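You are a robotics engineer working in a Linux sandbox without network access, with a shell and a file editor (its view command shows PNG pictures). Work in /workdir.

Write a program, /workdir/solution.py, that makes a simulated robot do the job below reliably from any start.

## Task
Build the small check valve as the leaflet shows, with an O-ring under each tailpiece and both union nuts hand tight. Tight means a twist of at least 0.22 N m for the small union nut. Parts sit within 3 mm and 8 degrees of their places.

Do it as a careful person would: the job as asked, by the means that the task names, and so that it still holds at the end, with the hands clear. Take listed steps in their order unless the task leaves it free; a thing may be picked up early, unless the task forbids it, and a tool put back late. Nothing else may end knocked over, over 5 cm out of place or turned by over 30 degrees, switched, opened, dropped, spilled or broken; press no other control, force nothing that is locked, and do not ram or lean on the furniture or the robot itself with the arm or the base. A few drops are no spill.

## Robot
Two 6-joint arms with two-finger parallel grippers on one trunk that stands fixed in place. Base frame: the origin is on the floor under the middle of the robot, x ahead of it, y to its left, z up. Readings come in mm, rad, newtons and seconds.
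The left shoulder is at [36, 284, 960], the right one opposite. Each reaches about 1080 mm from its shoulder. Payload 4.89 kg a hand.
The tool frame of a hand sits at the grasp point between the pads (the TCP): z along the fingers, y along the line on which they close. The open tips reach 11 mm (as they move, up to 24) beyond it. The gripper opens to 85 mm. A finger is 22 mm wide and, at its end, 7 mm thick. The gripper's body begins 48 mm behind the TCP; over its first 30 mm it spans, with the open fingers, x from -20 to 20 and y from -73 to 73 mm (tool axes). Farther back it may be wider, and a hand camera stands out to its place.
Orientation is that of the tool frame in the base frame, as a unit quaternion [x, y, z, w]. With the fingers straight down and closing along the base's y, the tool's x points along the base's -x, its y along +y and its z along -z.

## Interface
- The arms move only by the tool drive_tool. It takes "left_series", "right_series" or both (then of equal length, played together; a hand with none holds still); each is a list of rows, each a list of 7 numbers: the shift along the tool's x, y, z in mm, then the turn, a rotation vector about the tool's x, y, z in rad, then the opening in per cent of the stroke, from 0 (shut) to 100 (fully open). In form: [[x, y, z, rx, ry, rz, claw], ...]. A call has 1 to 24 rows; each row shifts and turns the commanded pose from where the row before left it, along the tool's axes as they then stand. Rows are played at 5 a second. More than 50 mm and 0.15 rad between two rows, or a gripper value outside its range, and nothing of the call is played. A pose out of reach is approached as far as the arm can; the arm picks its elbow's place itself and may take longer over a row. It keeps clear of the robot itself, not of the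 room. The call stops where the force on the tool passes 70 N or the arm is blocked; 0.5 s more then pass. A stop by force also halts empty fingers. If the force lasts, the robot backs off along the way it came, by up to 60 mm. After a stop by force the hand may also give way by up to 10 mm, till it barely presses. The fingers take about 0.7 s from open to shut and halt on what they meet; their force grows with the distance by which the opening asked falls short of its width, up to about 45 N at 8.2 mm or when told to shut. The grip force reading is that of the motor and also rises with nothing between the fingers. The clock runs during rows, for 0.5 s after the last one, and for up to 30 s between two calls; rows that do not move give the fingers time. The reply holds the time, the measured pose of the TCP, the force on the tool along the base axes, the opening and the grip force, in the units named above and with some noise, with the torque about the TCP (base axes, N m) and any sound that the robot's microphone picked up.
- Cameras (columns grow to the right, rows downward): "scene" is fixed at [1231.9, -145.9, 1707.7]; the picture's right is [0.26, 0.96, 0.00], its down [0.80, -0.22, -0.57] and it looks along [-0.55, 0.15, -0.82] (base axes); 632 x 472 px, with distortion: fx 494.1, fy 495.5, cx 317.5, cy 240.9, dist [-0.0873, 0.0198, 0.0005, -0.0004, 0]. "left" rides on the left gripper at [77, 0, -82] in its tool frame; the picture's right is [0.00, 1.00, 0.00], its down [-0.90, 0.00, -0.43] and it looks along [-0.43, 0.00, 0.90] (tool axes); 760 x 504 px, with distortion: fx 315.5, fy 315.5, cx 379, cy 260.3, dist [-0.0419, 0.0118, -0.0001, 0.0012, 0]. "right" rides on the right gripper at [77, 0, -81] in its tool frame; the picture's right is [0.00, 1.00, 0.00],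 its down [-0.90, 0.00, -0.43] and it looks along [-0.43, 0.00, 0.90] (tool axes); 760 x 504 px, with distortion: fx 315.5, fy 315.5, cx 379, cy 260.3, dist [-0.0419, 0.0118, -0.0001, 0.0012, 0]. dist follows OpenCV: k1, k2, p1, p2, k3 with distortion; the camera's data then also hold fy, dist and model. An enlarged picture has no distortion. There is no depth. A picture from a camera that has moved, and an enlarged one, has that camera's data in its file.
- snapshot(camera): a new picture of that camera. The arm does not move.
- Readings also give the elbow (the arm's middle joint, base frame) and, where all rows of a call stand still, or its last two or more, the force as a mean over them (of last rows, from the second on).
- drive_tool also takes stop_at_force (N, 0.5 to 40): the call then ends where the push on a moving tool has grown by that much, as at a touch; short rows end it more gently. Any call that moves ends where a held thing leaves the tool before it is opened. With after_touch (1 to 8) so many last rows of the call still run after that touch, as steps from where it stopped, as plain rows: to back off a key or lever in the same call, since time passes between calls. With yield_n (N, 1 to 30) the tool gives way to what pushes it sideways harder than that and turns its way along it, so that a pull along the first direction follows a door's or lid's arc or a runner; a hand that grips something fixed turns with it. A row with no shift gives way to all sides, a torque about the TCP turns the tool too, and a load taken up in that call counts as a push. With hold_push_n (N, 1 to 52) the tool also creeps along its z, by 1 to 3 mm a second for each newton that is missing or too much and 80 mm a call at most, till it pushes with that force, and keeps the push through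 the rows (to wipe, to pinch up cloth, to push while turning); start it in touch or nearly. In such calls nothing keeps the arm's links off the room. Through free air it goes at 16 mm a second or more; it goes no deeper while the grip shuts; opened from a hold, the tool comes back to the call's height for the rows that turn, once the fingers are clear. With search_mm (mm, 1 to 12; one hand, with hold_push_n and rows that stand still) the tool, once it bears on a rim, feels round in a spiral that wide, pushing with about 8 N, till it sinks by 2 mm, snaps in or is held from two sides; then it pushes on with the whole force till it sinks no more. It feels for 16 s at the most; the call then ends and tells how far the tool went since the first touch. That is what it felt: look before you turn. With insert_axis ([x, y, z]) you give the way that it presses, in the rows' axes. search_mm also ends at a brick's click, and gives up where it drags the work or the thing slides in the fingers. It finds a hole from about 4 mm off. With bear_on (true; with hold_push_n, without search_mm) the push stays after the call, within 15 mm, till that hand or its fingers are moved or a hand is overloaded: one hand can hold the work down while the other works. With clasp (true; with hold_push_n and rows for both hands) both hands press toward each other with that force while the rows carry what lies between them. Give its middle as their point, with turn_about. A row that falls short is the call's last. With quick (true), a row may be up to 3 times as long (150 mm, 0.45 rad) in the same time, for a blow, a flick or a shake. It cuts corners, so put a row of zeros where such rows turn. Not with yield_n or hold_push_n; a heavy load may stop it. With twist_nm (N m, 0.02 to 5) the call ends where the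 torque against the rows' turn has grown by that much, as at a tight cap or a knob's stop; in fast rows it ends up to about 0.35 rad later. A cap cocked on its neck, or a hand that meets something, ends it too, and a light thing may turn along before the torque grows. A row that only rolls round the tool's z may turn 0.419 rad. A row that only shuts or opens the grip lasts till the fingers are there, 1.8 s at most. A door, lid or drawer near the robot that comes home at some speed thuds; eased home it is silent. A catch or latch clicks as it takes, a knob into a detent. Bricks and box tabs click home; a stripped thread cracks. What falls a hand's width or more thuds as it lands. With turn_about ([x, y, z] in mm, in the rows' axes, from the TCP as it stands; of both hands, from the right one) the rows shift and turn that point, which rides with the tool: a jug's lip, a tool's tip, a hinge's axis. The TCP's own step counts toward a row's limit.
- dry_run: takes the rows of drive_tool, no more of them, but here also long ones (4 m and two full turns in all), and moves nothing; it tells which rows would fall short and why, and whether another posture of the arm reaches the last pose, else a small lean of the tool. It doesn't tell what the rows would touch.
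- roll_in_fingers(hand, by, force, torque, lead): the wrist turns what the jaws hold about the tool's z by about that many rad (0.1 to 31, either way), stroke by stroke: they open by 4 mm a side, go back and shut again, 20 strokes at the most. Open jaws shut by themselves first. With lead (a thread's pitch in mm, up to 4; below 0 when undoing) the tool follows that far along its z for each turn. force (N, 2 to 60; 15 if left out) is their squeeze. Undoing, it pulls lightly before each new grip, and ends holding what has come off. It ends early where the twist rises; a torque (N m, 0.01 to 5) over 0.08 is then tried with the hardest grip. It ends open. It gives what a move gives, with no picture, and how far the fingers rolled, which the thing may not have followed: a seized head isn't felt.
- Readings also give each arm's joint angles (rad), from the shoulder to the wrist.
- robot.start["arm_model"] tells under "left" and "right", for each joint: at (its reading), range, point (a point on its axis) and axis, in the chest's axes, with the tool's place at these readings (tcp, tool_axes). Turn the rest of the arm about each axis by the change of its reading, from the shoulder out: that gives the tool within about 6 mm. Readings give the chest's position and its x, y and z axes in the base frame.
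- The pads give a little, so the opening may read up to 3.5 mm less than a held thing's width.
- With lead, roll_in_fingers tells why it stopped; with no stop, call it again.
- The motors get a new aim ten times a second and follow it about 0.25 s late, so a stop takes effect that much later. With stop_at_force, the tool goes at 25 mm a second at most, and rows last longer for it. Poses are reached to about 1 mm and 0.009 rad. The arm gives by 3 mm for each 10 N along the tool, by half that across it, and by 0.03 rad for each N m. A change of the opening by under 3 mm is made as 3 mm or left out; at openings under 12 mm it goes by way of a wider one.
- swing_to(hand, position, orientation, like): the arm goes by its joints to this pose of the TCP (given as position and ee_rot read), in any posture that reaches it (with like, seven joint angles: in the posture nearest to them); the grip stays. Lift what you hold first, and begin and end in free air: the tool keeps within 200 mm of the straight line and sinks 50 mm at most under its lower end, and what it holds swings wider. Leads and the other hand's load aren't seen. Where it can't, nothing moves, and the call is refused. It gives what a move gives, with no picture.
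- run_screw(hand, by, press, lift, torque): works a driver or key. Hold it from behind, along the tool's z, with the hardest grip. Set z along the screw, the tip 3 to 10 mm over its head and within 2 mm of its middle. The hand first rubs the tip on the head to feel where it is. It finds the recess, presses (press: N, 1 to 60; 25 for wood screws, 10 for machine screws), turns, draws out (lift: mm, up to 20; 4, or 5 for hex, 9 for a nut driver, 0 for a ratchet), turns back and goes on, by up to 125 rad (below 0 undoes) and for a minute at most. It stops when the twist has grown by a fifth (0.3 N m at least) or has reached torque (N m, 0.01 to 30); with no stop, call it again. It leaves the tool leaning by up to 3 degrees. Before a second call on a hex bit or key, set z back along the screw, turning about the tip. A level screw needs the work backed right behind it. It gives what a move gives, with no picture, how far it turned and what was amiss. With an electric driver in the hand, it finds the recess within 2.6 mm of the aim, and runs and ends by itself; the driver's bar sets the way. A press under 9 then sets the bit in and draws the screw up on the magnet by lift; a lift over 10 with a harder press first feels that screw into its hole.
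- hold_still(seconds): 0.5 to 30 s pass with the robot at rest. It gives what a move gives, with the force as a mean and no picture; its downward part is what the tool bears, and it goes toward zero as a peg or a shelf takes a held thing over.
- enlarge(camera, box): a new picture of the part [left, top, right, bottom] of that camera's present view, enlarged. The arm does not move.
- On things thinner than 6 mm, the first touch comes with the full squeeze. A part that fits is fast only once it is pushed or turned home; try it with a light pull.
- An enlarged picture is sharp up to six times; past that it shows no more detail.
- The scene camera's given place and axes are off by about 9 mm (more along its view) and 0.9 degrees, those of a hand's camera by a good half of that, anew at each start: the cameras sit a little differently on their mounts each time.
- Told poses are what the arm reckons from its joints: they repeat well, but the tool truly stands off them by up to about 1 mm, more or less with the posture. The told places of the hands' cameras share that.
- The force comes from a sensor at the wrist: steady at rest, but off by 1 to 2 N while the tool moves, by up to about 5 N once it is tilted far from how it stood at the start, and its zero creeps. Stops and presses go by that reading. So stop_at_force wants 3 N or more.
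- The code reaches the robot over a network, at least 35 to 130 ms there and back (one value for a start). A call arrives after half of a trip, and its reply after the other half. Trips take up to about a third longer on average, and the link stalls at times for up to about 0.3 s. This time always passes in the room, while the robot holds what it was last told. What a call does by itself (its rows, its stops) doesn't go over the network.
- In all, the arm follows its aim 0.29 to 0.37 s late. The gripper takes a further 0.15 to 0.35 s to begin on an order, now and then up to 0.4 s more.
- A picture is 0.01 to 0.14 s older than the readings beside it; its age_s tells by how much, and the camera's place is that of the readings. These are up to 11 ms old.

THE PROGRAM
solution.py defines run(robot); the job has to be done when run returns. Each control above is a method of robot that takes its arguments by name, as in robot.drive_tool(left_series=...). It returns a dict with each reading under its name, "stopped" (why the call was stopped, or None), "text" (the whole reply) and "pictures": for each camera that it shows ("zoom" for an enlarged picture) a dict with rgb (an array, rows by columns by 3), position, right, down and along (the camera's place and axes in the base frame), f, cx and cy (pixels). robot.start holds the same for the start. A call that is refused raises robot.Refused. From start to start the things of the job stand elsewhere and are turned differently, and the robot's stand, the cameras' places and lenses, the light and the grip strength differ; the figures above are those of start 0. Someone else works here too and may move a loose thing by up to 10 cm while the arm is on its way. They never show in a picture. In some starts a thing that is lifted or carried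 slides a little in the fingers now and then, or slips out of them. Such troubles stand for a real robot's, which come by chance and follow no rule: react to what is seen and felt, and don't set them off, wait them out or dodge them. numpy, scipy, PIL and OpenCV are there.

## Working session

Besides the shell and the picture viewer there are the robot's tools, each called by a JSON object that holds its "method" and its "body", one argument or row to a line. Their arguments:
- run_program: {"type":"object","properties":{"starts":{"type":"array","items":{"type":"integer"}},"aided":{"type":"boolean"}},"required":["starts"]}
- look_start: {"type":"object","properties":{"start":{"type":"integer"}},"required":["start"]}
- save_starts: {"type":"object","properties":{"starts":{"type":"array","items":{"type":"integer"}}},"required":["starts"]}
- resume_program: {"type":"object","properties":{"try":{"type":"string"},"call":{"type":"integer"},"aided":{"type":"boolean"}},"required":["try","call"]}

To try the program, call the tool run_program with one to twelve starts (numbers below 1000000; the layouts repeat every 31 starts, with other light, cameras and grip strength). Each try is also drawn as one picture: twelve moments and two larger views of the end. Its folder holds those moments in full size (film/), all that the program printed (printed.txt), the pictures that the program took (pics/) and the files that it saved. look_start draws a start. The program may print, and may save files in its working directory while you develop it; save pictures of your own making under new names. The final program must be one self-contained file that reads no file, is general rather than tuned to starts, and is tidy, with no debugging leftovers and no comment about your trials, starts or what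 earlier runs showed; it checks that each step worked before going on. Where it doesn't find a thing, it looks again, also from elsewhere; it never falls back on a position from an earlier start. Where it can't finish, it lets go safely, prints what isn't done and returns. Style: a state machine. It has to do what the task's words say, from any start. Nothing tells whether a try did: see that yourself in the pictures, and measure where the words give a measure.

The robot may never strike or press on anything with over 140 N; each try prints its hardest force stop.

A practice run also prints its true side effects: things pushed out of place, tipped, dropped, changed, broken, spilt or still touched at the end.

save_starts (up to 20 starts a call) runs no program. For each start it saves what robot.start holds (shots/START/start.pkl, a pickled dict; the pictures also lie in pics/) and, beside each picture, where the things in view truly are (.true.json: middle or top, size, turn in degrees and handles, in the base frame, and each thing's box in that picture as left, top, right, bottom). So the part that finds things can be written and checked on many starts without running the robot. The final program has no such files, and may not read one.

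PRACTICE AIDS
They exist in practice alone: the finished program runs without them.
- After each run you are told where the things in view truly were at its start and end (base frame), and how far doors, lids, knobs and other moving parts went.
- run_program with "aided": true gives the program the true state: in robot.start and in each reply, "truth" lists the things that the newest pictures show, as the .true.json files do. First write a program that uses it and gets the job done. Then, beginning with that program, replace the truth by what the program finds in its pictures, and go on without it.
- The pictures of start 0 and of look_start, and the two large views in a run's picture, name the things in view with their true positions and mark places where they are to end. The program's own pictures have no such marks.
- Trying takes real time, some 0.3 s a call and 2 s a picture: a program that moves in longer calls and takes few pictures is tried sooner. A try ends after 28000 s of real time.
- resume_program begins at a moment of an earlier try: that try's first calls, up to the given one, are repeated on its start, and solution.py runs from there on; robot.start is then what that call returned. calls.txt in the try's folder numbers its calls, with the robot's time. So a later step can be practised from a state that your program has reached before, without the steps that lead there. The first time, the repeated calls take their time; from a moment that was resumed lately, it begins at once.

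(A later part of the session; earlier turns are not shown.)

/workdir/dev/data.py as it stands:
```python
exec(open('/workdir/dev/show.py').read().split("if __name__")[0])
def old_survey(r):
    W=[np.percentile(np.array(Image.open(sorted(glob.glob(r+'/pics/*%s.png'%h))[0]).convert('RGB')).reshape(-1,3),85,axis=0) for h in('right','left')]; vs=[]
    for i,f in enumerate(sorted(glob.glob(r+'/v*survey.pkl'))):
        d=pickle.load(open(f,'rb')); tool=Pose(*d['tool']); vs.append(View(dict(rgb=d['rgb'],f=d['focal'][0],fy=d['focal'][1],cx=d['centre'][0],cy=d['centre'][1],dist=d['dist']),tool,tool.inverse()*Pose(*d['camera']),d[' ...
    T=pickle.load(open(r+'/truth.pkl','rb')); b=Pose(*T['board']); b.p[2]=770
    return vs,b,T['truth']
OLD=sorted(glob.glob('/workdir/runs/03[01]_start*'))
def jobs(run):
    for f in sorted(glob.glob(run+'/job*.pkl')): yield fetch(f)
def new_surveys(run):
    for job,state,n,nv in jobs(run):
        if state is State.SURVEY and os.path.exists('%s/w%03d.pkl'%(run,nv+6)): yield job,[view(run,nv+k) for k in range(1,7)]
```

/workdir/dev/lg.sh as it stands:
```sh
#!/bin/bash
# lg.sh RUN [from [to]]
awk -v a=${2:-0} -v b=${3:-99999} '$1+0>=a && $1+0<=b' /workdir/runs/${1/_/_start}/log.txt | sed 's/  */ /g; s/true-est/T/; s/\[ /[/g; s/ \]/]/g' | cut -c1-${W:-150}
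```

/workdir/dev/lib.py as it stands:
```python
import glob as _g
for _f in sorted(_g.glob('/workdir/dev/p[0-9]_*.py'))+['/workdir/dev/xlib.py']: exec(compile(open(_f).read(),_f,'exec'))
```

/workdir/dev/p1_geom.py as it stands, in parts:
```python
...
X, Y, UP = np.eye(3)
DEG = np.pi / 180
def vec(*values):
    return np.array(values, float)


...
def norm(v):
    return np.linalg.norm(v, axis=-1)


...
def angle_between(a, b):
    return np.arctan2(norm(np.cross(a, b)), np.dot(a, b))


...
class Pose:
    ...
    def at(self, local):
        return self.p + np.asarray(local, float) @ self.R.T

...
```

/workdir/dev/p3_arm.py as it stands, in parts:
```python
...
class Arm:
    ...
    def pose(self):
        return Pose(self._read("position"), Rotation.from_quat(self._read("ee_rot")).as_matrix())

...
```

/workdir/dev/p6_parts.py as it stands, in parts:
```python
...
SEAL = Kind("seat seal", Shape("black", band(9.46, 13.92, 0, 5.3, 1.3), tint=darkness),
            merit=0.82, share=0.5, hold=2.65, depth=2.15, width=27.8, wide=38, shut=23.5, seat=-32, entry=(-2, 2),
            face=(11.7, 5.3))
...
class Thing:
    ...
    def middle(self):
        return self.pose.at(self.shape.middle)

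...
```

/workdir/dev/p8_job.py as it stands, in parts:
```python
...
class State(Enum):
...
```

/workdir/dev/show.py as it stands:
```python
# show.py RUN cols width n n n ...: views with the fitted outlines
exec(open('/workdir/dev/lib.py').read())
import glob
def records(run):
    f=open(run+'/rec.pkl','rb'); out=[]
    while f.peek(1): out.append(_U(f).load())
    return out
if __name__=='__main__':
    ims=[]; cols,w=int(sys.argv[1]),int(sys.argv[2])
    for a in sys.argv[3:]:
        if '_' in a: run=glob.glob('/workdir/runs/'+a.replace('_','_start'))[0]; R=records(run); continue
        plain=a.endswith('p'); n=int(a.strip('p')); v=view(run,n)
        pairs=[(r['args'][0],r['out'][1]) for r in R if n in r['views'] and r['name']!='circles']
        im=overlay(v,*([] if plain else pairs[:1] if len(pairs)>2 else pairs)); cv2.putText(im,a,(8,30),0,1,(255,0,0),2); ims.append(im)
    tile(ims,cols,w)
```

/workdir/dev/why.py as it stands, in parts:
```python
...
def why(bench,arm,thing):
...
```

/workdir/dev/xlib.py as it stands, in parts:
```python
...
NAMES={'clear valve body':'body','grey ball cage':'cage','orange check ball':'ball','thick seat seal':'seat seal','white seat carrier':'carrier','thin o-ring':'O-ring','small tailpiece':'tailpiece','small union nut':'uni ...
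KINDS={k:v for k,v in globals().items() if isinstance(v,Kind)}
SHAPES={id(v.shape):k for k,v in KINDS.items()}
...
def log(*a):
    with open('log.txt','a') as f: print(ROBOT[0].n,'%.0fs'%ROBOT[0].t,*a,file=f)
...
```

```bash
cd /workdir && W=170 dev/lg.sh 040_94 820 1003 | grep -v twist | head -70
```

```text
820 1372s PRINT nut tight at 0.39 N m
820 1372s == TURN_OVER 
826 1389s sight NUT 175 0.67 d(tool) [-4.4 0.3 -6.3] [0.7 -0.] w 70.4 T [1.6 5.2 -9.3] t10
828 1393s feel turn_over False short [-0.3 0.7 0.9] at [624.8 29. 1048.7] w 70.4
835 1414s sight NUT 176 0.36 d(tool) [-3.1 4.2 -0.7] [-0.9 -2.6] w 51.8 T [1.7 11. -9.] t10
837 1420s sight NUT 177 0.46 d(tool) [-6. 1.7 -1.6] [2.5 -1.6] w 51.8 T [-11.1 4.1 -11.2] t1
839 1423s feel put_down True short [-0.2 -0.5 19.8] at [724.8 -50.6 924.4] w 51.8
841 1427s == STAND 
847 1436s measure NUT [178, 179] 0.26 [720.6 -50.4 900.8] d [-10.4 0.9 11.9] [-1.1 -1.] T [-10.3 4.7 -11.8] t0
847 1436s PRINT stand: no body is at [731. -52. 851.]
847 1436s SETBACK
847 1436s == RECOVER 
850 1444s == SURVEY 
874 1485s survey body [709 -47 849] t0
874 1485s == STAND 
881 1499s measure INLET_UP [186, 187] 0.28 [708.7 -38.6 785.1] d [0.1 5.8 -12.1] [0.7 -2.8] T [0.6 -4.9 13.9] t0
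881 1499s grasp right cost 6 lean 0 tilt 3 0.3s
884 1506s pick INLET_UP 188 0.41 d(tool) [2.6 0.5 1.8] [0.1 -0.3] w 64.3 T [1.2 -2.4 15.8] t0
886 1511s feel pick True short [1.2 -1.3 14.2] at [711. -43.9 883.5] w 64.3
886 1511s PRINT stand: the fingers met something on their way to the body
886 1511s SETBACK
886 1511s == RECOVER 
890 1520s == SURVEY 
911 1552s survey 
911 1552s PRINT survey: the valve's body is not in sight
911 1552s SETBACK
911 1552s == RECOVER 
915 1564s == SURVEY 
936 1597s survey body [709 -47 849] t0
936 1597s == STAND 
943 1612s measure INLET_UP [201, 202] 0.27 [708.9 -37.4 782.1] d [0.3 6.3 -15.2] [0.6 -3.8] T [0.6 -5.2 17.] t0
943 1612s grasp right cost 6 lean 0 tilt 4 0.3s
946 1619s pick INLET_UP 203 0.36 d(tool) [0.7 1.8 0.] [0.5 -0.8] w 64.3 T [2.2 -4.2 17.1] t0
948 1624s feel pick True short [0.4 -1. 17.4] at [710.2 -44. 883.6] w 64.3
948 1624s PRINT stand: the fingers met something on their way to the body
948 1624s SETBACK
948 1624s == RECOVER 
952 1634s == SURVEY 
975 1674s survey body [711 -47 849] t180
975 1674s == STAND 
982 1688s measure INLET_UP [210, 211] 0.26 [709.6 -43.8 885.] d [-1.7 6.7 -15.8] [-0.01 0.07 -1.] T [0.9 -5.6 17.8] t0
982 1688s grasp right cost 187 lean 135 tilt 41 0.3s
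986 1697s pick INLET_UP 212 0.30 d(tool) [4.4 -0.2 2.6] [-40.4 -0.6] w 64.3 T [-0.1 -0.6 16.9] t0
988 1703s feel pick False short [0.5 -0.7 -0.4] at [708.8 -36.1 852.2] w 64.3
994 1717s feel put_down True short [0.1 0.6 18.7] at [753.4 -54.4 813.] w 49.3
996 1720s == STAND 
1003 1731s measure INLET_UP [213, 214] 0.17 [769.1 -80.1 803.3] d [-3.5 0.5 -13.4] [-0.6 0.78 -0.18] T [12.2 -15.4 3.1] t90
1003 1731s PRINT stand: no body is at [741. -40. 807.]
1003 1731s == FINISH 
```

View /workdir/runs/040_start94/film.png

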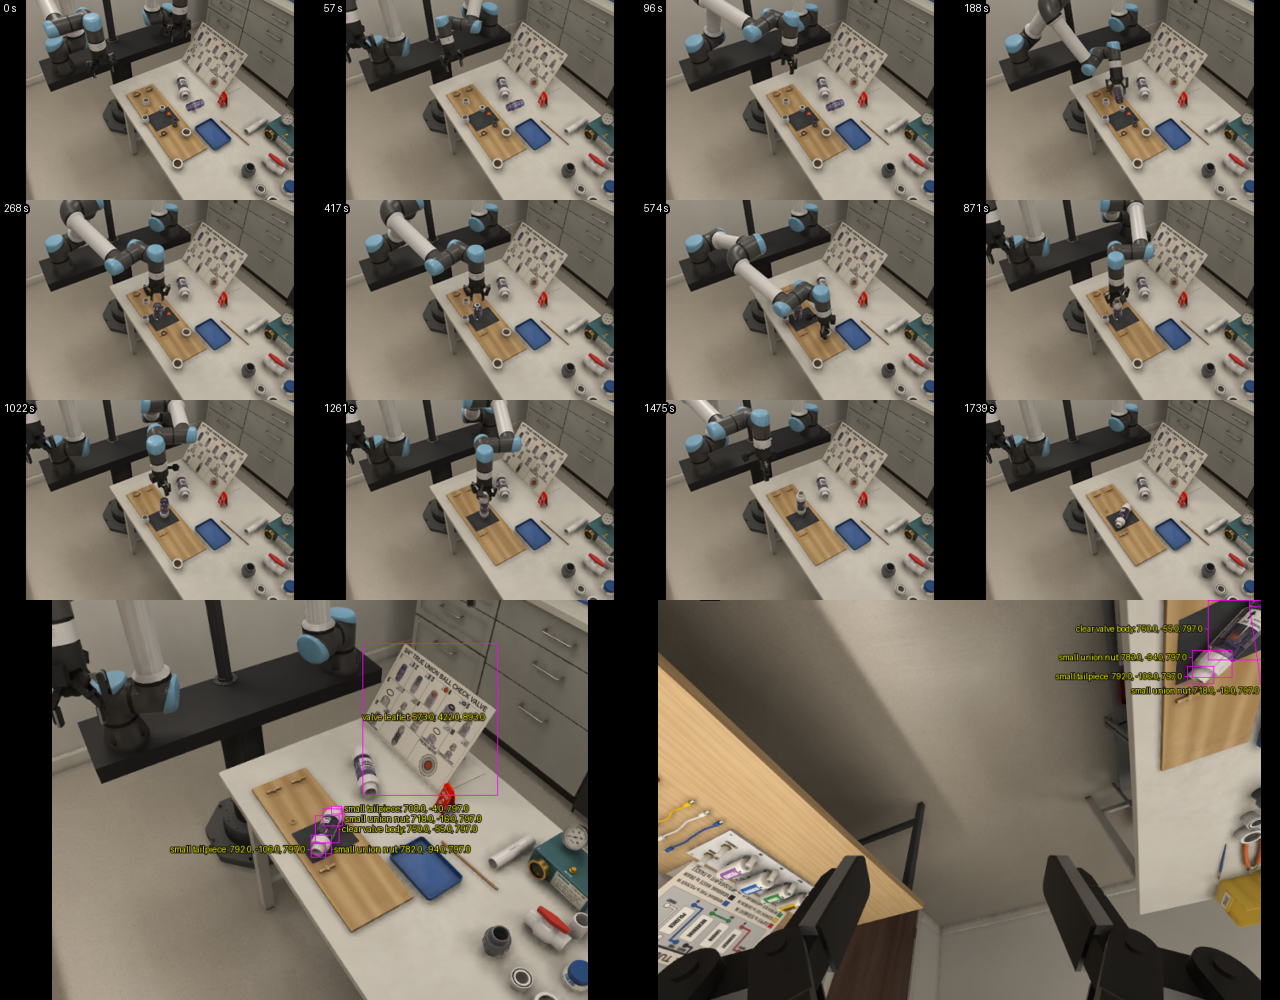

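```bash
cd /workdir && sed -n 1,107p dev/p2_vision.py; sed -n 140,329p dev/p2_vision.py; python3 dev/show.py 4 420 040_94 175 176 177 178 179 186 187 188 210 211 213 214
```

```text
# ---------------------------------------------------------------- shapes of the parts and the hand

class Shape:
    """A turned part. Each outline lists (radius, height[, fillet]) anticlockwise, from the part's foot.

    A tint is a measure of colour that is higher in the part than in whatever lies beside it.
    Of a clear part only the silhouette counts as an edge.
    """

    def __init__(self, colour, *outlines, tint=None, clear=False, sphere=False):
        self.colour, self.tint, self.clear, self.sphere, self._sketches = colour, tint, clear, sphere, {}
        polygons = [self._rounded(outline) for outline in outlines]
        sides = [np.roll(polygon, -1, 0) - polygon for polygon in polygons]
        normals = [unit(side[:, ::-1] * (1, -1)) for side in sides]
        self.corners, self.sides, self.after = (np.concatenate(each) for each in (polygons, sides, normals))
        self.before = np.concatenate([np.roll(normal, 1, 0) for normal in normals])
        self.radius, self.height = self.corners.max(0)
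        self.middle = vec(0, 0, self.height / 2)
        self.flip = Pose(self.height * UP, np.diag([1.0, -1.0, -1.0]))
        self.size = np.hypot(2 * self.radius, self.height)
        solid = np.zeros((int(self.height * 10) + 20, int(self.radius * 10) + 10), np.uint8)
        cv2.fillPoly(solid, [np.round((polygon + (0, 1)) * 160).astype(np.int32) for polygon in polygons], 1, shift=4)
        self.solid = cv2.erode(solid, np.ones((5, 5))) > 0
        levels = np.linspace(0.2, self.height - 0.2, int(self.height / 5) + 2)
        radii = [np.nonzero(solid[int(10 * z + 10)])[0].max(initial=0) / 10 for z in levels]
        self.hull = np.array([r * heading(turn) + z * UP for r, z in zip(radii, levels)
                              for turn in np.linspace(0, 2 * np.pi, int(self.radius * 1.3), endpoint=False)])

    @staticmethod
    def _rounded(outline):
        points = []
        for i, (r, z, *fillet) in enumerate(outline):
            corner = vec(r, z)
            back, on = (unit(vec(*outline[j % len(outline)][:2]) - corner) for j in (i - 1, i + 1))
            arc = np.linspace(0, np.pi / 2, 7)
            points += ([corner + 0.999 * fillet[0] * (back * (1 - np.sin(t)) + on * (1 - np.cos(t))) for t in arc]
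                       if fillet else [corner])
        return np.array(points)

    def edges(self, eye, count=48):
        """Points, directions and outward normals of the creases and outlines that the eye sees (part's frame)."""
        turn = (np.arange(count) + 0.5) * 2 * np.pi / count
        outward = eye[0] * np.cos(turn) + eye[1] * np.sin(turn) - self.corners[:, :1]
        upward = eye[2] - self.corners[:, 1:]
        a, b = (n[:, :1] * outward + n[:, 1:] * upward for n in (self.before, self.after))
        sharp = ((self.before * self.after).sum(1) < 0.75)[:, None]
        i, j = np.nonzero(((a * b < 0) | (sharp & (a > 0) & (b > 0))) & (self.corners[:, :1] > 0.1))
        places, turns, ways = [self.corners[i]], [turn[j]], [np.c_[-np.sin(turn[j]), np.cos(turn[j]), 0 * j]]
        outs = [self.before[i] + self.after[i]]
        for k in np.nonzero((norm(self.sides) > 3.2) & (abs(self.after[:, 0]) > 0.9))[0]:
            (r, z), side = self.corners[k], self.sides[k]
            cosine = (r - self.after[k, 1] / self.after[k, 0] * (eye[2] - z)) / max(norm(eye[:2]), 1e-6)
            if abs(cosine) < 1:
                n = int(norm(side) / 2)
                for g in bearing(eye) + np.arccos(cosine) * vec(1, -1):
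                    places.append(self.corners[k] + (np.arange(n)[:, None] + 0.5) / n * side)
                    turns.append(np.full(n, g))
                    outs.append(np.tile(self.after[k], (n, 1)))
                    ways.append(np.tile(unit(side[0] * heading(g) + side[1] * UP), (n, 1)))
        places, turns, ways, outs = (np.concatenate(each) for each in (places, turns, ways, outs))
        points, outs = (np.c_[v[:, 0] * np.cos(turns), v[:, 0] * np.sin(turns), v[:, 1]] for v in (places, outs))
        steps = np.arange(-self.size if self.clear else 0.6, self.size, 0.8)
        sight = points[:, None] + unit(eye - points)[:, None] * steps[:, None]
        row = np.clip((sight[..., 2] * 10 + 10.5).astype(int), 0, len(self.solid) - 1)
        column = np.minimum((np.hypot(sight[..., 0], sight[..., 1]) * 10 + 0.5).astype(int), self.solid.shape[1] - 1)
        seen = ~self.solid[row, column].any(1)
        return points[seen], ways[seen], outs[seen]

    def sketch(self, eye):
        """The edges as a far eye in about that direction sees them; quick."""
        eye = eye - self.middle
        slant = round(angle_between(eye, UP) / 0.1)
        if slant not in self._sketches:
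            far = self.middle + 380 * vec(np.sin(0.1 * slant), 0, np.cos(0.1 * slant))
            edges = np.array(self.edges(far, 36))
            self._sketches[slant] = edges[:, np.linspace(0, edges.shape[1] - 1, min(80, edges.shape[1])).astype(int)]
        return self._sketches[slant] @ rot(UP * bearing(eye)).T


def band(inner, outer, low, high, fillet=None):
    extra = (fillet,) if fillet else ()
    return [(r, z, *extra) for r, z in ((inner, low), (outer, low), (outer, high), (inner, high))]


def darkness(rgb):
    return rgb @ np.float32([-0.58, -0.58, -0.58])


def redness(rgb):
    return rgb @ np.float32([0.8, -0.6, -0.3])


def warmth(rgb):
    return rgb @ np.float32([0.7, 0, -0.7])


def purpleness(rgb):
    return np.minimum(rgb @ np.float32([200, -500, 300]) / (rgb[..., 1] + 25), 70)


CAMERA_AXES = axes_from(vec(-0.43, 0, 0.903), vec(0, 1, 0))
CAMERA_MOUNT = Pose(vec(76.6, 0, -82), CAMERA_AXES)
STROKE = 85.0



class View:
    """A hand camera's picture, with the pose and the opening of that hand."""

    def __init__(self, picture, tool, mount, width, white):
        self.rgb, self.tool, self.width = picture["rgb"], tool, width
        self.camera = tool * mount
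        self.focal = vec(picture["f"], picture.get("fy", picture["f"]))
        self.centre = vec(picture["cx"], picture["cy"])
        self.dist = np.array(picture.get("dist", np.zeros(5)), float)
        self.image = cv2.GaussianBlur((self.rgb * (WHITE_LEVEL / white)).astype(np.float32), (0, 0), 0.9)
        self.extent = vec(*self.rgb.shape[1::-1])
        self._orientation = {}

    def project(self, points, camera=None):
        q = (camera or self.camera).local(points)
        x, y = q[..., 0] / q[..., 2], q[..., 1] / q[..., 2]
        k1, k2, p1, p2, k3 = self.dist
        r = x * x + y * y
        gain = 1 + r * (k1 + r * (k2 + r * k3))
        bent = [x * gain + 2 * p1 * x * y + p2 * (r + 2 * x * x), y * gain + p1 * (r + 2 * y * y) + 2 * p2 * x * y]
        return np.stack(bent, -1) * self.focal + self.centre

    def scale(self, point):
        """Pixels per mm at that point."""
        return self.focal[0] / self.camera.local(point)[2]

    def shows(self, points):
        """Which points lie in the picture and not behind a finger."""
        pixels = self.project(points)
        inside = np.all((pixels > 2) & (pixels < self.extent - 3), -1) & (self.camera.local(points)[..., 2] > 20)
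        eye, ends = self.tool.local(self.camera.p), self.tool.local(points)
        for box in hand_boxes(self.width)[:7] + vec(-0.4, 0.4)[:, None]:
            shares = np.sort((box - eye) / (ends - eye + 1e-9)[..., None, :], -2)
            enter, leave = shares[..., 0, :].max(-1), shares[..., 1, :].min(-1)
            inside &= (enter > leave) | (enter > 1)
        return inside

    def colours(self, pixels):
        flat = np.clip(pixels, -9e3, 9e3).reshape(-1, pixels.shape[-2], 2).astype(np.float32)
        found = cv2.remap(self.image, flat[..., 0], flat[..., 1], cv2.INTER_CUBIC, borderMode=cv2.BORDER_REPLICATE)
        return found.reshape(pixels.shape[:-1] + (3,))

    def outline(self, shape, pose, count=48):
        """The part's edges in this picture: points in the part's frame, their pixels and their normals."""
        edges = shape.edges(pose.local(self.camera.p), count)
        shown = self.shows(pose.at(edges[0]))
        points, ways, outs = (each[shown] for each in edges)
        pixels = self.project(pose.at(points))
        along, outward = (self.project(pose.at(points + 0.05 * each)) - pixels for each in (ways, outs))
        normals = unit(along)[:, ::-1] * (-1, 1)
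        return points, pixels, normals * np.where((normals * outward).sum(1) < 0, -1, 1)[:, None]

    def nearest_edges(self, pixels, normals, reach, tint):
        """Offset and strength of the best edge along each normal."""
        steps = np.arange(-np.ceil(reach) - 1, np.ceil(reach) + 1.01, 0.5)
        line = pixels[:, None] + steps[:, None] * normals[:, None]
        along = (normals[:, ::-1] * (-1, 1))[:, None]
        profile = sum(self.colours(line + k * along) for k in (-3, -1.5, 0, 1.5, 3)) / 5
        change = 2 * np.gradient(tint(profile) if tint else profile, axis=1)
        slope = np.maximum(-change, 0) if tint else norm(change)
        peak = (slope[:, 1:-1] >= slope[:, :-2]) & (slope[:, 1:-1] >= slope[:, 2:])
        merit = peak * np.sqrt(slope[:, 1:-1]) * np.exp(-(steps[1:-1] / reach) ** 2)
        best = 1 + merit.argmax(1)
        a, b, c = (slope[np.arange(len(pixels)), best + k] for k in (-1, 0, 1))
        return steps[best] + 0.25 * np.clip((a - c) / np.minimum(a - 2 * b + c, -1e-6), -1, 1), b * peak.any(1)

    def orientation(self, shrink, tint):
        """Edge directions in the shrunk picture, as long as the edge is clear; doubled angles without a tint."""
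        if (shrink, tint) not in self._orientation:
            small = cv2.resize(self.image, None, fx=1 / shrink, fy=1 / shrink, interpolation=cv2.INTER_AREA)
            gx, gy = (cv2.Sobel(tint(small) if tint else small, -1, *order) / 8 for order in ((1, 0), (0, 1)))
            if tint:
                ways = -np.dstack([gx, gy])
            else:
                ways = np.dstack([(gx * gx - gy * gy).sum(2), 2 * (gx * gy).sum(2)])
            ways /= norm(ways)[..., None] + (6 if tint else 12)
            self._orientation[shrink, tint] = cv2.GaussianBlur(ways, (0, 0), 0.7)
        return self._orientation[shrink, tint]

    def creases(self):
        """Doubled edge angles, weighted by how far each edge stands out from its surroundings."""
        gx, gy = (cv2.Sobel(self.image, -1, *order) / 8 for order in ((1, 0), (0, 1)))
        doubled = np.dstack([(gx * gx - gy * gy).sum(2), 2 * (gx * gy).sum(2)])
        strength = np.sqrt(norm(doubled))
        return (unit(doubled) * (strength / (cv2.GaussianBlur(strength, (0, 0), 3) + 1))[..., None]).astype(np.float32)


def slide(shape, view, pose, radius, grain=0.5):
    """Moves the pose across the line of sight to where the picture's edges agree best. Gives (merit, pose)."""
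    middle = pose.at(shape.middle)
    points, pixels, normals = view.outline(shape, pose, 36)
    if len(points) < 20:
        return 0.0, pose
    shrink = max(1, round(view.scale(middle) * grain))
    reach = int(radius * view.scale(middle) / shrink) + 1
    field_ = view.orientation(shrink, shape.tint)
    cells = np.round((pixels + 0.5) / shrink - 0.5).astype(int)
    low, high = cells.min(0), cells.max(0)
    stencil = np.zeros((*(high - low + 1)[::-1], 2), np.float32)
    doubled = np.c_[normals[:, 0] ** 2 - normals[:, 1] ** 2, 2 * normals[:, 0] * normals[:, 1]]
    np.add.at(stencil, tuple((cells - low).T[::-1]), (normals if shape.tint else doubled) / len(points))
    window = cv2.warpAffine(field_, np.float32([[1, 0, reach - low[0]], [0, 1, reach - low[1]]]),
                            tuple(int(n) for n in high - low + 1 + 2 * reach), flags=cv2.INTER_NEAREST)
    _, merit, _, spot = cv2.minMaxLoc(cv2.matchTemplate(window, stencil, cv2.TM_CCORR))
    return merit, pose.shifted(view.camera.R[:, :2] @ (vec(*spot) - reach) * shrink / view.scale(middle))


def nudged(pose, shape, x):
    """The pose shifted by x[:3] and tipped about the part's middle, so far that 20 mm away it moves by x[3:]."""
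    tip = np.eye(3) if shape.sphere else rot(pose.R[:, :2] @ x[3:] / 20)
    return pose.turned(tip, pose.at(shape.middle)).shifted(x[:3])


def fit(shape, views, pose, reaches=(2, 1.2, 0.7, 0.4, 0.3), firmness=(0.03, 0.03)):
    """Draws the part's edges onto those of the pictures. Gives (share of edges found, pose)."""
    share = 0.0
    for reach in reaches:
        slopes, misses, weights = [], [], []
        for view in views:
            points, pixels, normals = view.outline(shape, pose)
            if len(points) < 10:
                continue
            scale = view.scale(pose.at(shape.middle))
            offsets, strengths = view.nearest_edges(pixels, normals, max(2, reach * scale), shape.tint)
            moved = [view.project(nudged(pose, shape, 0.01 * x).at(points)) for x in np.eye(5)]
            slopes.append(((np.array(moved) - pixels) * normals).sum(2).T * 100 / scale)
            misses.append(offsets / scale)
            weights.append(np.clip((strengths - 1) / 4, 0, 1))
        if not slopes:
            return 0.0, pose
        slopes, misses, weights = (np.concatenate(each) for each in (slopes, misses, weights))
        x, spread = np.zeros(5), reach
        for _ in range(8):
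            trust = weights / (1 + ((misses - slopes @ x) / spread) ** 2)
            stiffness = slopes.T @ (trust[:, None] * slopes) + np.diag(np.repeat(firmness, (3, 2)))
            x, spread = np.linalg.solve(stiffness, slopes.T @ (trust * misses)), max(0.25 * reach, 0.6 * spread)
        pose = nudged(pose, shape, x)
        share = np.mean(np.minimum(2 * weights, 1) * (abs(misses - slopes @ x) < 0.25))
    return share, pose


def locate(shape, view, pose, radius, depths=(0,), **options):
    """Looks for the part within radius of the pose, also that much nearer or farther, and fits it."""
    sight = unit(pose.at(shape.middle) - view.camera.p)
    starts = sorted((slide(shape, view, pose.shifted(depth * sight), radius) for depth in depths), key=first)
    return max((fit(shape, [view], start, **options) for _, start in starts[-2:]), key=first)


def triangulate(eyes, points, slack=0.02):
    """The point nearest to all sight lines; along each line its own guess counts a little."""
    holds = [np.eye(3) - (1 - slack) * np.outer(*[unit(point - eye)] * 2) for eye, point in zip(eyes, points)]
    return np.linalg.solve(sum(holds), sum(hold @ point for hold, point in zip(holds, points)))


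def measure(shape, views, guess, radius):
    """The part's pose from pictures of different sides, within radius of a guess: (share of edges found, pose)."""
    found = [locate(shape, view, guess, radius, reaches=(3, 2))[1] for view in views]
    middle = triangulate([view.camera.p for view in views], [pose.at(shape.middle) for pose in found])
    return fit(shape, views, guess.shifted(middle - guess.at(shape.middle)), reaches=(4, 3, 2, 1.2, 0.7, 0.4, 0.3))


def find_circles(views, circles, frame, span):
    """Shifts the frame in its plane, by up to span, onto these (radius, height) circles. Gives (merit, frame).

    Clear plastic is full of mirrored edges; only its true creases are whole circles in every picture.
    """
    turn = np.arange(72) * np.pi / 36
    ring = np.c_[np.cos(turn), np.sin(turn), 0 * turn]
    points = np.concatenate([r * ring + z * UP for r, z in circles])
    ways = np.tile(np.cross(UP, ring), (len(circles), 1))
    fields, step = [view.creases() for view in views], 0.2
    for _ in range(3):
        offsets = np.array(list(itertools.product(np.arange(-span, span + step / 2, step), repeat=2)))
        merit = np.zeros(len(offsets))
        for view, creases in zip(views, fields):
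            shown = view.shows(frame.at(points))
            if shown.sum() < 20:
                continue
            pixels = view.project(frame.at(points[shown]))
            slopes = np.array([view.project(frame.at(points[shown] + each)) - pixels for each in (X, Y)], np.float32)
            along = unit(view.project(frame.at((points + 0.05 * ways)[shown])) - pixels)
            doubled = np.c_[along[:, 1] ** 2 - along[:, 0] ** 2, -2 * along[:, 0] * along[:, 1]].astype(np.float32)
            for part in np.array_split(np.arange(len(offsets)), len(offsets) // 5000 + 1):
                spots = (pixels + np.tensordot(offsets[part], slopes, 1)).astype(np.float32)
                found = cv2.remap(creases, spots[..., 0], spots[..., 1], cv2.INTER_LINEAR)
                merit[part] += np.tensordot(found, doubled, 2) / len(pixels) / len(views)
        frame = frame.shifted(frame.R[:, :2] @ offsets[merit.argmax()])
        span, step = 2 * step, step / 2
    return merit.max(), frame
```

View /tmp/a.png

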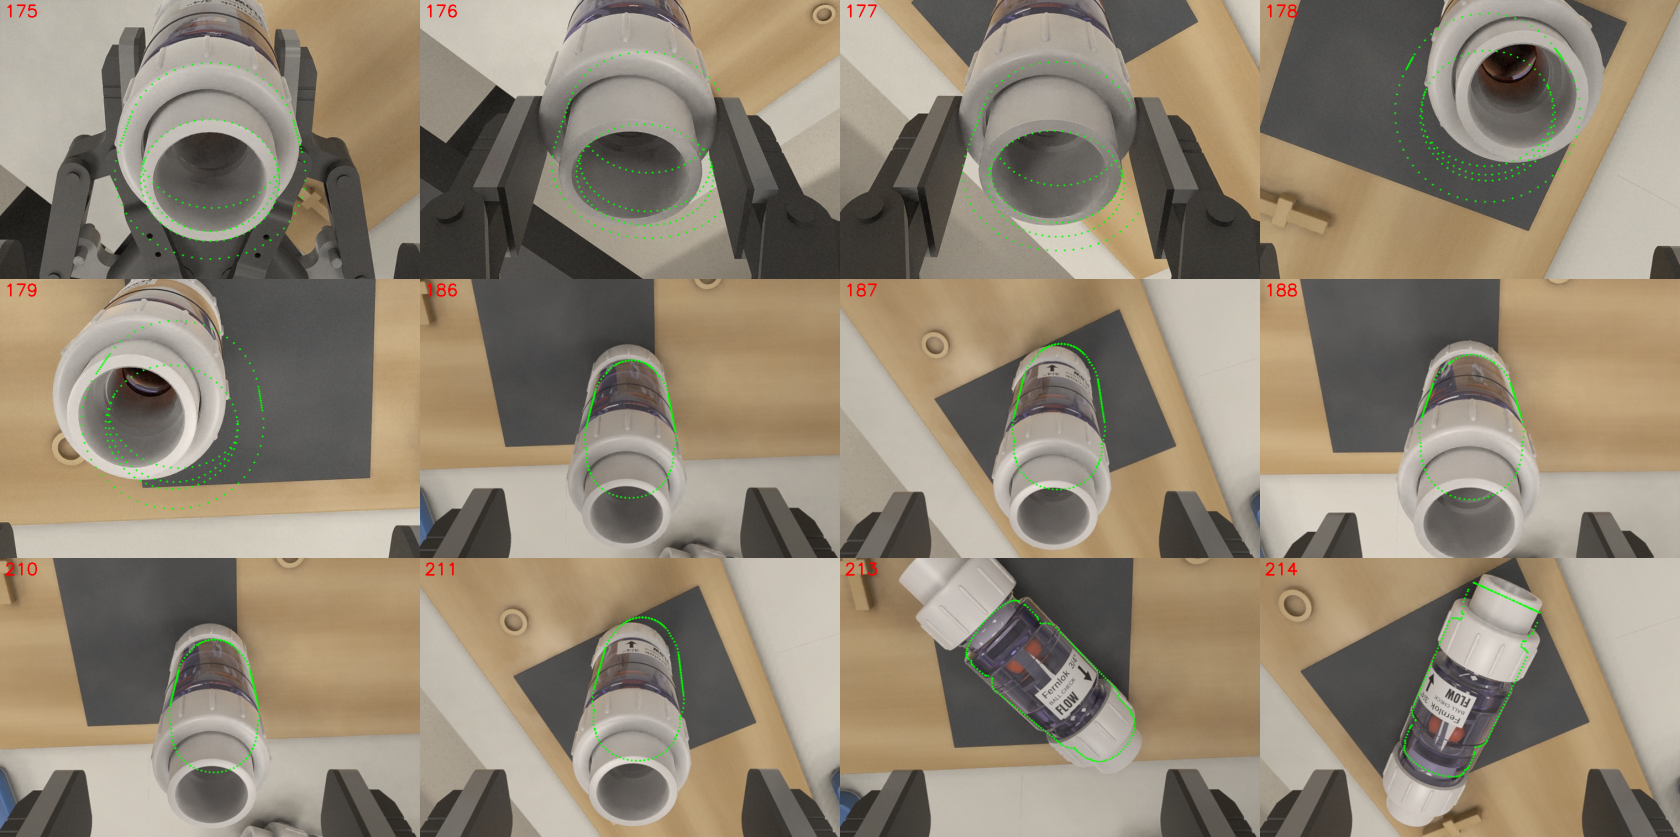

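```bash
cd /workdir && W=150 dev/lg.sh 040_72 572 612 | head -16; echo; W=150 dev/lg.sh 040_94 339 378; echo; grep twist runs/040_start62/log.txt | head -8 | cut -c1-140; echo; grep twist runs/040_start71/log.txt | tail -5 | cut -c1-140;  echo; W=150 dev/lg.sh 040_68 60 90 | head -20; grep -B4 "cannot get" runs/040_start72/log.txt | cut -c1-150
```

```text
572 943s pick O_RING 130 1.00 d(tool) [0.3 0.1 -0.1] [0.4 -10.] w 12.4 T [-0.7 -0.1 -0.7] t0
574 947s feel pick True short [0.4 -0.2 0.5] at [533.4 -40.9 801.2] w 12.4
577 949s sight O_RING 131 1.00 d(tool) [-0.3 0.2 -0.2] [0.4 -10.6] w 6.5 T [-0.4 0.1 -0.2] t1
577 949s == INSERT O-ring
583 959s circles 10.5 [132, 133] 0.87 [741.7 -9.1 902.3] d [0. 0.3]
585 961s sight O_RING 134 1.00 d(tool) [-0.1 0. 0.2] [0.4 -11.4] w 6.0 T [-0.3 -0.7 0.1] t1
587 964s feel insert True short [-0.5 -0.3 2.] at [732.9 8.9 927.1] w 6.0
590 968s == CHECK O-ring
596 976s circles 10.5 [135, 136] 0.91 [741.8 -9.9 902.3] d [0.1 -0.8]
596 976s measure O_RING [135, 136] 0.85 [739.8 -12.3 903.7] d [-2. -2.4 2.9] [-0.6 0.3] T [0.2 0.3 -1.] t0
596 976s measure O_RING [135, 136] 0.85 [739.8 -12.3 903.7] d [-2. -2.4 7.9] [-0.6 0.3] T [0.2 0.3 -1.] t0
596 976s measure O_RING [135, 136] 0.86 [739.8 -12.3 903.8] d [-2. -2.4 12.9] [-0.3 -0.1] T [0.2 0.3 -1.1] t0
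596 976s measure O_RING [135, 136] 0.86 [739.8 -12.3 903.8] d [-3. -2.4 1.1] [-0.3 -0.2] T [0.2 0.3 -1.1] t0
596 976s measure O_RING [135, 136] 0.86 [739.8 -12.3 903.7] d [-2.7 -3.1 1.] [-0.6 0.3] T [0.2 0.3 -1.] t0
596 976s measure O_RING [135, 136] 0.91 [739.8 -12.2 903.7] d [-2. -3.3 1.] [-1.6 1.2] T [0.3 0.2 -1.] t0
596 976s measure O_RING [135, 136] 0.87 [739.8 -12.3 903.7] d [-1.3 -3.1 1.] [-0.7 0.2] T [0.2 0.3 -1.] t0

339 553s measure TAILPIECE [85, 86] 0.58 [728. -80. 875.] d [-1.1 -0.1 -0.7] [0.4 0.5] T [-0.1 0.9 0.5] t0
339 553s == FETCH union nut
346 565s measure NUT [87, 88] 0.76 [906.4 -9. 770.3] d [-0.5 -0.7 0.] [-0.5 -0.8] T [-1.3 1.2 -0.3] t0
346 565s measure NUT [87, 88] 0.42 [906.5 -9.7 792.3] d [-0. -0.2 -2.] [-0.02 0.03 -1.] T [-1.3 1.3 1.7] t0
346 565s grasp right cost 6 lean 8 tilt 9 0.4s
349 570s pick NUT 89 0.89 d(tool) [0. -0.2 0.4] [-8.4 -0.] w 64.0 T [-1.5 1.3 0.1] t0
351 574s feel pick False short [0. 0. 0.3] at [905. -10.5 795.8] w 64.0
354 577s sight NUT 90 0.87 d(tool) [-0. -0.1 0.4] [-8.4 -0.1] w 51.8 T [-1.4 1.6 -0.1] t0
354 577s == INSERT union nut
360 587s measure TAILPIECE [91, 92] 0.56 [728.4 -79.5 875.4] d [0.2 0.6 0.5] [-0.9 0.1] T [-0.2 0.4 0.1] t0
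362 589s sight NUT 93 0.91 d(tool) [-0.1 0. 0.] [-8.4 -0.1] w 51.8 T [-1.2 0.6 0.1] t0
369 601s feel insert True short [-0.2 0.3 6.4] at [726.4 -78.4 900.6] w 51.8
371 603s sight NUT 94 0.87 d(tool) [0. 0. -0.] [-8.3 -0.1] w 51.8 T [-1.2 1.5 0.7] t0
377 611s measure TAILPIECE [95, 96] 0.55 [727.6 -79.3 874.9] d [-0.7 0.3 -0.6] [-0.4 0.7] T [-0.5 1.1 0.6] t0
377 611s PRINT insert: no body is at [728. -79. 824.]
377 611s SETBACK
377 611s == RECOVER union nut

438 726s   twist [ 0.15 -0.03 -0.21] [ 0.07 -0.2  -0.24] q6 -2.29 [-0.6 -0.8  0.8] 52.0 [('body', -96.0), (' nut', 67.0)]
439 728s   twist [0.15 0.11 0.26] [ 0.   -0.15 -0.72] q6 -2.32 [ 0.8 -1.3  0.6] 52.0 [('body', -97.0), (' nut', 66.0)]
440 729s   twist [ 0.21 -0.08  0.29] [-0.13 -0.07 -0.74] q6 -2.35 [ 0.  -1.1  0.5] 52.0 [('body', -97.0), (' nut', 64.0)]
441 730s   twist [ 0.18 -0.24  0.25] [-0.09 -0.05 -0.62] q6 -2.39 [-0.9 -1.5  0.1] 52.0 [('body', -97.0), (' nut', 61.0)]
442 731s   twist [ 0.16 -0.04  0.36] [-0.04 -0.2  -0.81] q6 -2.44 [-0.8 -0.7  0.3] 52.0 [('body', -97.0), (' nut', 59.0)]
443 733s   twist [ 0.05 -0.01  0.25] [ 0.11 -0.24 -0.64] q6 -2.47 [-1.  -0.6 -0.1] 52.0 [('body', -97.0), (' nut', 57.0)]
444 734s   twist [ 0.16 -0.17  0.28] [ 0.   -0.08 -0.69] q6 -2.51 [-0.9 -1.8  0.8] 52.0 [('body', -97.0), (' nut', 55.0)]
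445 735s   twist [ 0.05 -0.09  0.26] [ 0.02 -0.11 -0.65] q6 -2.56 [ 0.  -1.2  0. ] 52.0 [('body', -97.0), (' nut', 52.0)]

759 1259s   twist [-0.34  0.04  0.25] [-0.12  0.23 -0.6 ] q6 -2.40 [-1.1  1.8  0.5] 52.0 [('body', 7.0), (' nut', -79.0), (' nut', 154.0)]
760 1260s   twist [-0.02 -0.13  0.39] [-0.39  0.45 -0.75] q6 -2.44 [-0.8  0.2  0.6] 52.0 [('body', 7.0), (' nut', -79.0), (' nut', 151.0)]
761 1262s   twist [-0.25  0.08  0.23] [-0.18  0.26 -0.52] q6 -2.48 [-0.6  1.1  1.2] 52.0 [('body', 7.0), (' nut', -79.0), (' nut', 149.0)]
762 1263s   twist [-0.15 -0.17  0.32] [-0.4   0.5  -0.68] q6 -2.52 [-0.7 -0.4  0.8] 52.0 [('body', 7.0), (' nut', -79.0), (' nut', 147.0)]
763 1264s   twist [-0.14 -0.04  0.59] [-0.35  0.39 -0.91] q6 -2.55 [-0.8 -0.3  0.8] 52.0 [('body', 7.0), (' nut', -80.0), (' nut', 145.0)]

61 104s survey n nut [860 32 783] t0 | body [535 150 784] t90 | ball [704 -81 782] t0 | seal [794 -59 782] t0 | rrier [569 -69 784] t0 | piece [481 99
61 104s == STAND cage
68 138s measure INLET_UP [21, 22] 0.40 [567.9 108.5 783.9] d [1. -0. -1.8] [-0.61 0.79 -0.03] T [-0.1 -0.7 2.6] t90
72 145s circles 10.5 [23] 1.58 [568.1 108.7 784.2] d [0.2 0.2]
72 145s circles 15.67 [23] 0.98 [568.4 109. 786.7] d [0.5 0.5]
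72 145s grasp right cost 133 lean 75 tilt 22 1.1s
75 151s pick INLET_UP 24 0.34 d(tool) [0.5 -0.3 -0.4] [-55.5 0.5] w 64.5 T [-0.5 -0.4 2.] t90
77 154s feel pick True short [-6.8 1.7 19.6] at [508.9 172. 814.6] w 64.5
77 154s PRINT stand: the fingers met something on their way to the body
77 154s SETBACK
77 154s == RECOVER cage
81 164s == SURVEY cage
196 343s   measure BALL [51, 52] 0.62 [720.8 -59.8 818.8] d [-0.  -0.3  0.5] [0. 0.] true-est [ 0.2 -0.2 -0.3] t1
196 343s == FETCH seat seal
203 353s   measure SEAL [53, 54] 0.99 [845.3 -59.9 778.7] d [ 0.8 -0.5  0. ] [-0.1 -0. ] true-est [-0.3 -0.1 -0.4] t0
210 362s   measure SEAL [55, 56] 0.98 [845.4 -59.9 778.7] d [ 0.1 -0.  -0. ] [-0.1 -0.1] true-est [-0.4 -0.1 -0.4] t0
210 362s PRINT fetch: the left hand cannot get at the seat seal
```

```bash
cd /workdir && for s in 62 71 67 77 94 65; do echo "--- $s"; python3 - <<E
import re
out=[]
for l in open('runs/040_start$s/log.txt'):
    m=re.search(r'twist \[(.*?)\] \[(.*?)\] q6 (\S+)',l)
    if m: out.append('%s:%.2f/%.2f'%(m[3],float(m[1].split()[2]),float(m[2].split()[2])))
    elif 'nut tight' in l: print(' '.join(out),'|',l.split('at')[-1].strip()); out=[]
    elif 'torque grew' in l: out.append('T')
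E
done; W=170 dev/lg.sh 040_62 400 450 | grep -v "twist" | head -20
```

```text
--- 62
T -2.29:-0.21/-0.24 -2.32:0.26/-0.72 -2.35:0.29/-0.74 -2.39:0.25/-0.62 -2.44:0.36/-0.81 -2.47:0.25/-0.64 -2.51:0.28/-0.69 -2.56:0.26/-0.65 -2.60:0.41/-0.88 -2.62:0.84/-1.25 | 0.82 N m
T -2.19:-0.18/-0.22 -2.21:0.19/-0.58 -2.25:0.24/-0.61 -2.29:0.28/-0.66 -2.33:0.31/-0.68 -2.37:0.35/-0.70 -2.41:0.35/-0.75 | 0.34 N m
--- 71
T -2.19:-0.20/-0.12 -2.21:0.20/-0.62 -2.25:0.14/-0.51 -2.29:0.25/-0.67 -2.33:0.18/-0.59 -2.37:0.23/-0.63 -2.40:0.32/-0.66 -2.44:0.36/-0.71 | 0.37 N m
T -2.18:-0.20/-0.18 -2.21:0.15/-0.61 -2.25:0.09/-0.52 -2.29:0.27/-0.52 -2.33:0.10/-0.56 -2.36:0.15/-0.63 -2.40:0.25/-0.60 -2.44:0.39/-0.75 -2.48:0.23/-0.52 -2.52:0.32/-0.68 -2.55:0.59/-0.91 | 0.58 N m
--- 67
T -2.27:-0.20/0.31 -2.29:0.20/-0.06 -2.33:0.12/0.01 -2.37:0.13/-0.02 -2.40:0.15/-0.14 -2.44:0.32/-0.22 -2.48:0.37/-0.24 | 0.38 N m
T -2.12:-0.14/0.22 -2.14:0.16/-0.06 -2.18:0.19/-0.13 -2.22:0.23/-0.14 -2.25:0.24/-0.12 -2.30:0.30/-0.20 -2.34:0.29/-0.22 -2.38:0.34/-0.30 -2.42:0.23/-0.13 -2.46:0.35/-0.18 -2.49:0.39/-0.30 | 0.38 N m
--- 77
T -2.14:-0.13/0.33 -2.17:0.18/-0.01 -2.21:0.19/-0.05 -2.24:0.24/-0.05 -2.28:0.25/-0.10 -2.33:0.28/-0.05 -2.36:0.22/0.00 -2.40:0.35/-0.11 -2.44:0.39/-0.17 | 0.38 N m
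T -2.16:-0.19/0.33 -2.18:0.20/-0.16 -2.22:0.21/-0.13 -2.26:0.28/-0.20 -2.30:0.28/-0.16 -2.34:0.33/-0.20 -2.38:0.34/-0.22 | 0.35 N m
--- 94
T -2.20:-0.24/1.27 -2.22:0.20/0.85 -2.26:0.22/0.83 -2.30:0.25/0.78 -2.34:0.19/0.87 -2.38:0.33/0.74 -2.42:0.28/0.74 -2.46:0.30/0.72 -2.50:0.38/0.70 -2.54:0.38/0.75 | 0.37 N m
T 2.79:-0.16/1.28 2.76:0.18/0.91 2.72:0.19/0.90 2.68:0.23/0.88 2.65:0.26/0.84 2.60:0.30/0.81 2.57:0.29/0.77 2.52:0.37/0.70 | 0.39 N m
--- 65
T -2.22:-0.22/-0.14 -2.24:0.17/-0.52 -2.28:0.22/-0.61 -2.32:0.24/-0.59 -2.36:0.27/-0.67 -2.40:0.24/-0.56 -2.44:0.35/-0.73 -2.48:0.39/-0.76 | 0.41 N m
402 659s sight NUT 98 0.58 d(tool) [0.3 0.5 -0.1] [0.1 0.1] w 64.4 T [0.6 0.4 0.6] t0
411 674s sight NUT 99 0.56 d(tool) [0.6 0.3 -0.1] [-0.3 0.3] w 64.8 T [0.3 1. 0.2] t0
412 675s == TIGHTEN union nut
420 695s sight NUT 100 0.58 d(tool) [0.1 -0.2 0.2] [0.1 0.] w 52.0 T [-0.2 0.2 0.6] t1
434 711s sight NUT 101 0.54 d(tool) [0.5 0.1 0.4] [-1.8 1.2] w 64.8 T [-0.2 0.2 1.] t1
438 726s !! stopped in row 21 (left hand): the torque grew by the amount asked; th 
447 738s PRINT nut tight at 0.82 N m
447 738s == TURN_OVER O-ring
```

```bash
cd /workdir && cat > /tmp/w2.py <<'E'
exec(open('/workdir/dev/why.py').read().split("if __name__")[0])
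J=[j for j,st,n,nv in jobs('/workdir/runs/040_start72') if st is State.RECOVER][0]
t=next(t for t in J.bench.things if t.kind is SEAL); print(t.middle, t.pose.z)
c=J.bench.clutter; c=c[norm(c-t.middle)<120]; print(len(c), (c-t.middle)[:12].round())
for a in J.arms: why(J.bench,a,t); print(a.parked)
print([(t.kind.name,t.middle.round()) for t in J.bench.things])
E
python3 /tmp/w2.py; W=150 dev/lg.sh 040_72 210 270 | head -14; python3 - <<'E'
exec(open('/workdir/dev/data.py').read())
import glob,collections
D=collections.defaultdict(list)
for run in glob.glob('/workdir/runs/0[34][70]_start*'):
    if '030' in run: continue
    for r in records(run):
        if r['name']=='circles' or not r['truth']: continue
        sh=r['args'][0]; name=KINDS[SHAPES[id(sh)]].name; c=r['out'][1].at(sh.middle)
        T=[(norm(vec(*t['centre'])-c),t['tilt']) for t in r['truth'] if NAMES[t['name']]==name]
        e,tl=min(T,default=(99,0)); ok=e<(4 if name=='body' else 2.6) and (name=='ball' or min(abs(tl-angle_between(r['out'][1].z,UP)/DEG),abs(180-tl-angle_between(r['out'][1].z,UP)/DEG) if name in('O-ring','seat seal','body','cage') else 99)<5)
        D[name,r['by']].append((ok,r['out'][0]))
for k in sorted(D):
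    g=np.sort([s for o,s in D[k] if o]); b=np.sort([s for o,s in D[k] if not o])
    print(k,len(g),'good min',g[:3],'med %.2f'%np.median(g) if len(g) else '','| bad',len(b),b[-3:])
E
```

```text
[845.37 -59.95 781.37] [-0. -0.  1.]
0 []
   left 0 {'reach': 48}
False
   right 0 {'links': 42, 'wrist': 4, 'reach': 2}
True
[('seat seal', array([845., -60., 781.])), ('body', array([721., -59., 824.])), ('tailpiece', array([587., -30., 784.])), ('union nut', array([819.,  23., 782.])), ('tailpiece', array([590.,  52., 784.])), ('union nut', array([ 946., -115.,  780.])), ('O-ring', array([514., -50., 780.])), ('O-ring', array([515.,  36., 780.])), ('carrier', array([656.,  71., 784.]))]
210 362s measure SEAL [55, 56] 0.98 [845.4 -59.9 778.7] d [0.1 -0. -0.] [-0.1 -0.1] T [-0.4 -0.1 -0.4] t0
210 362s PRINT fetch: the left hand cannot get at the seat seal
210 362s SETBACK
210 362s == RECOVER seat seal
214 372s == SURVEY seat seal
237 412s survey piece [590 52 784] t0 | piece [587 -29 784] t0 | n nut [819 23 782] t0 | seal [845 -59 781] t0 | -ring [515 36 780] t0 | n nut [947 -1
237 412s == STAND seat seal
243 430s circles 15.67 [63, 64] 0.92 [720.5 -59.4 875.6] d [-1.1 1.3]
243 430s == FETCH seat seal
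250 440s measure SEAL [65, 66] 0.98 [844.8 -60. 778.5] d [0.2 -0.6 -0.2] [-0. -0.] T [0.2 -0. -0.2] t0
250 440s grasp right cost -2 lean 0 tilt 0 0.0s
253 443s pick SEAL 67 0.97 d(tool) [-0. 0.2 -0.] [0. 0.2] w 38.4 T [0.3 -0.2 -0.2] t0
255 446s feel pick False short [0.3 -0.1 -0.1] at [845.1 -60.1 802.4] w 38.4
258 448s sight SEAL 68 1.00 d(tool) [0.1 0. 0.2] [0.4 -0.] w 23.6 T [0.3 0. 0.7] t0
('O-ring', 'check') 7 good min [0.74 0.82 0.88] med 0.93 | bad 38 [0.82 0.83 0.9 ]
('O-ring', 'find_at_seat') 139 good min [0.84 0.85 0.85] med 0.97 | bad 191 [0.77 0.81 0.81]
('O-ring', 'inspect') 76 good min [0.68 0.69 0.7 ] med 0.99 | bad 1 [0.66]
('O-ring', 'pick') 71 good min [0.99 1.   1.  ] med 1.00 | bad 0 []
('O-ring', 'sight') 81 good min [0.67 0.97 0.97] med 1.00 | bad 0 []
('ball', 'check') 12 good min [0.55 0.55 0.55] med 0.60 | bad 0 []
('ball', 'find_at_seat') 12 good min [0.5  0.53 0.61] med 0.62 | bad 0 []
('ball', 'inspect') 24 good min [0.71 0.79 0.84] med 1.00 | bad 0 []
('ball', 'pick') 24 good min [0.99 1.   1.  ] med 1.00 | bad 0 []
('ball', 'sight') 48 good min [0.6  0.64 0.67] med 0.80 | bad 0 []
('body', 'inspect') 60 good min [0.27 0.29 0.3 ] med 0.39 | bad 5 [0.26 0.27 0.28]
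('body', 'pick') 30 good min [0.29 0.34 0.38] med 0.47 | bad 3 [0.3  0.36 0.41]
('cage', 'check') 12 good min [0.66 0.73 0.74] med 0.79 | bad 0 []
('cage', 'find_at_seat') 12 good min [0.65 0.72 0.73] med 0.78 | bad 0 []
('cage', 'inspect') 27 good min [0.62 0.66 0.67] med 0.83 | bad 0 []
('cage', 'pick') 27 good min [0.72 0.79 0.79] med 0.85 | bad 0 []
('cage', 'sight') 54 good min [0.72 0.72 0.77] med 0.82 | bad 0 []
('carrier', 'check') 12 good min [0.6  0.7  0.74] med 0.81 | bad 0 []
('carrier', 'find_at_seat') 11 good min [0.69 0.7  0.71] med 0.84 | bad 1 [0.61]
('carrier', 'inspect') 30 good min [0.62 0.68 0.72] med 0.93 | bad 28 [0.67 0.68 0.68]
('carrier', 'pick') 25 good min [0.73 0.91 0.92] med 0.93 | bad 3 [0.   0.03 0.03]
('carrier', 'sight') 50 good min [0.84 0.86 0.9 ] med 0.93 | bad 0 []
('seat seal', 'check') 12 good min [0.7  0.74 0.77] med 0.81 | bad 3 [0.39 0.43 0.52]
('seat seal', 'find_at_seat') 10 good min [0.72 0.77 0.77] med 0.81 | bad 9 [0.6  0.66 0.76]
('seat seal', 'inspect') 27 good min [0.85 0.86 0.95] med 0.97 | bad 0 []
('seat seal', 'pick') 25 good min [0.95 0.95 0.95] med 0.99 | bad 0 []
('seat seal', 'sight') 47 good min [0.97 0.98 0.98] med 1.00 | bad 2 [0.35 0.99]
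('tailpiece', 'check') 8 good min [0.6  0.67 0.67] med 0.70 | bad 0 []
('tailpiece', 'find_at_seat') 16 good min [0.58 0.64 0.66] med 0.72 | bad 0 []
('tailpiece', 'find_top') 51 good min [0.55 0.55 0.56] med 0.66 | bad 0 []
('tailpiece', 'inspect') 25 good min [0.64 0.67 0.67] med 0.74 | bad 35 [0.54 0.55 0.63]
('tailpiece', 'pick') 24 good min [0.72 0.73 0.73] med 0.75 | bad 1 [0.12]
('tailpiece', 'sight') 48 good min [0.63 0.65 0.66] med 0.71 | bad 0 []
('union nut', 'check') 17 good min [0.54 0.55 0.55] med 0.66 | bad 26 [0.51 0.52 0.54]
('union nut', 'find_at_seat') 16 good min [0.59 0.61 0.61] med 0.68 | bad 22 [0.4  0.41 0.41]
('union nut', 'find_top') 4 good min [0.6  0.63 0.65] med 0.64 | bad 1 [0.26]
('union nut', 'inspect') 48 good min [0.73 0.76 0.77] med 0.88 | bad 45 [0.53 0.54 0.56]
('union nut', 'pick') 37 good min [0.76 0.85 0.85] med 0.89 | bad 1 [0.13]
('union nut', 'sight') 265 good min [0.48 0.5  0.52] med 0.65 | bad 4 [0.46 0.67 0.95]
```

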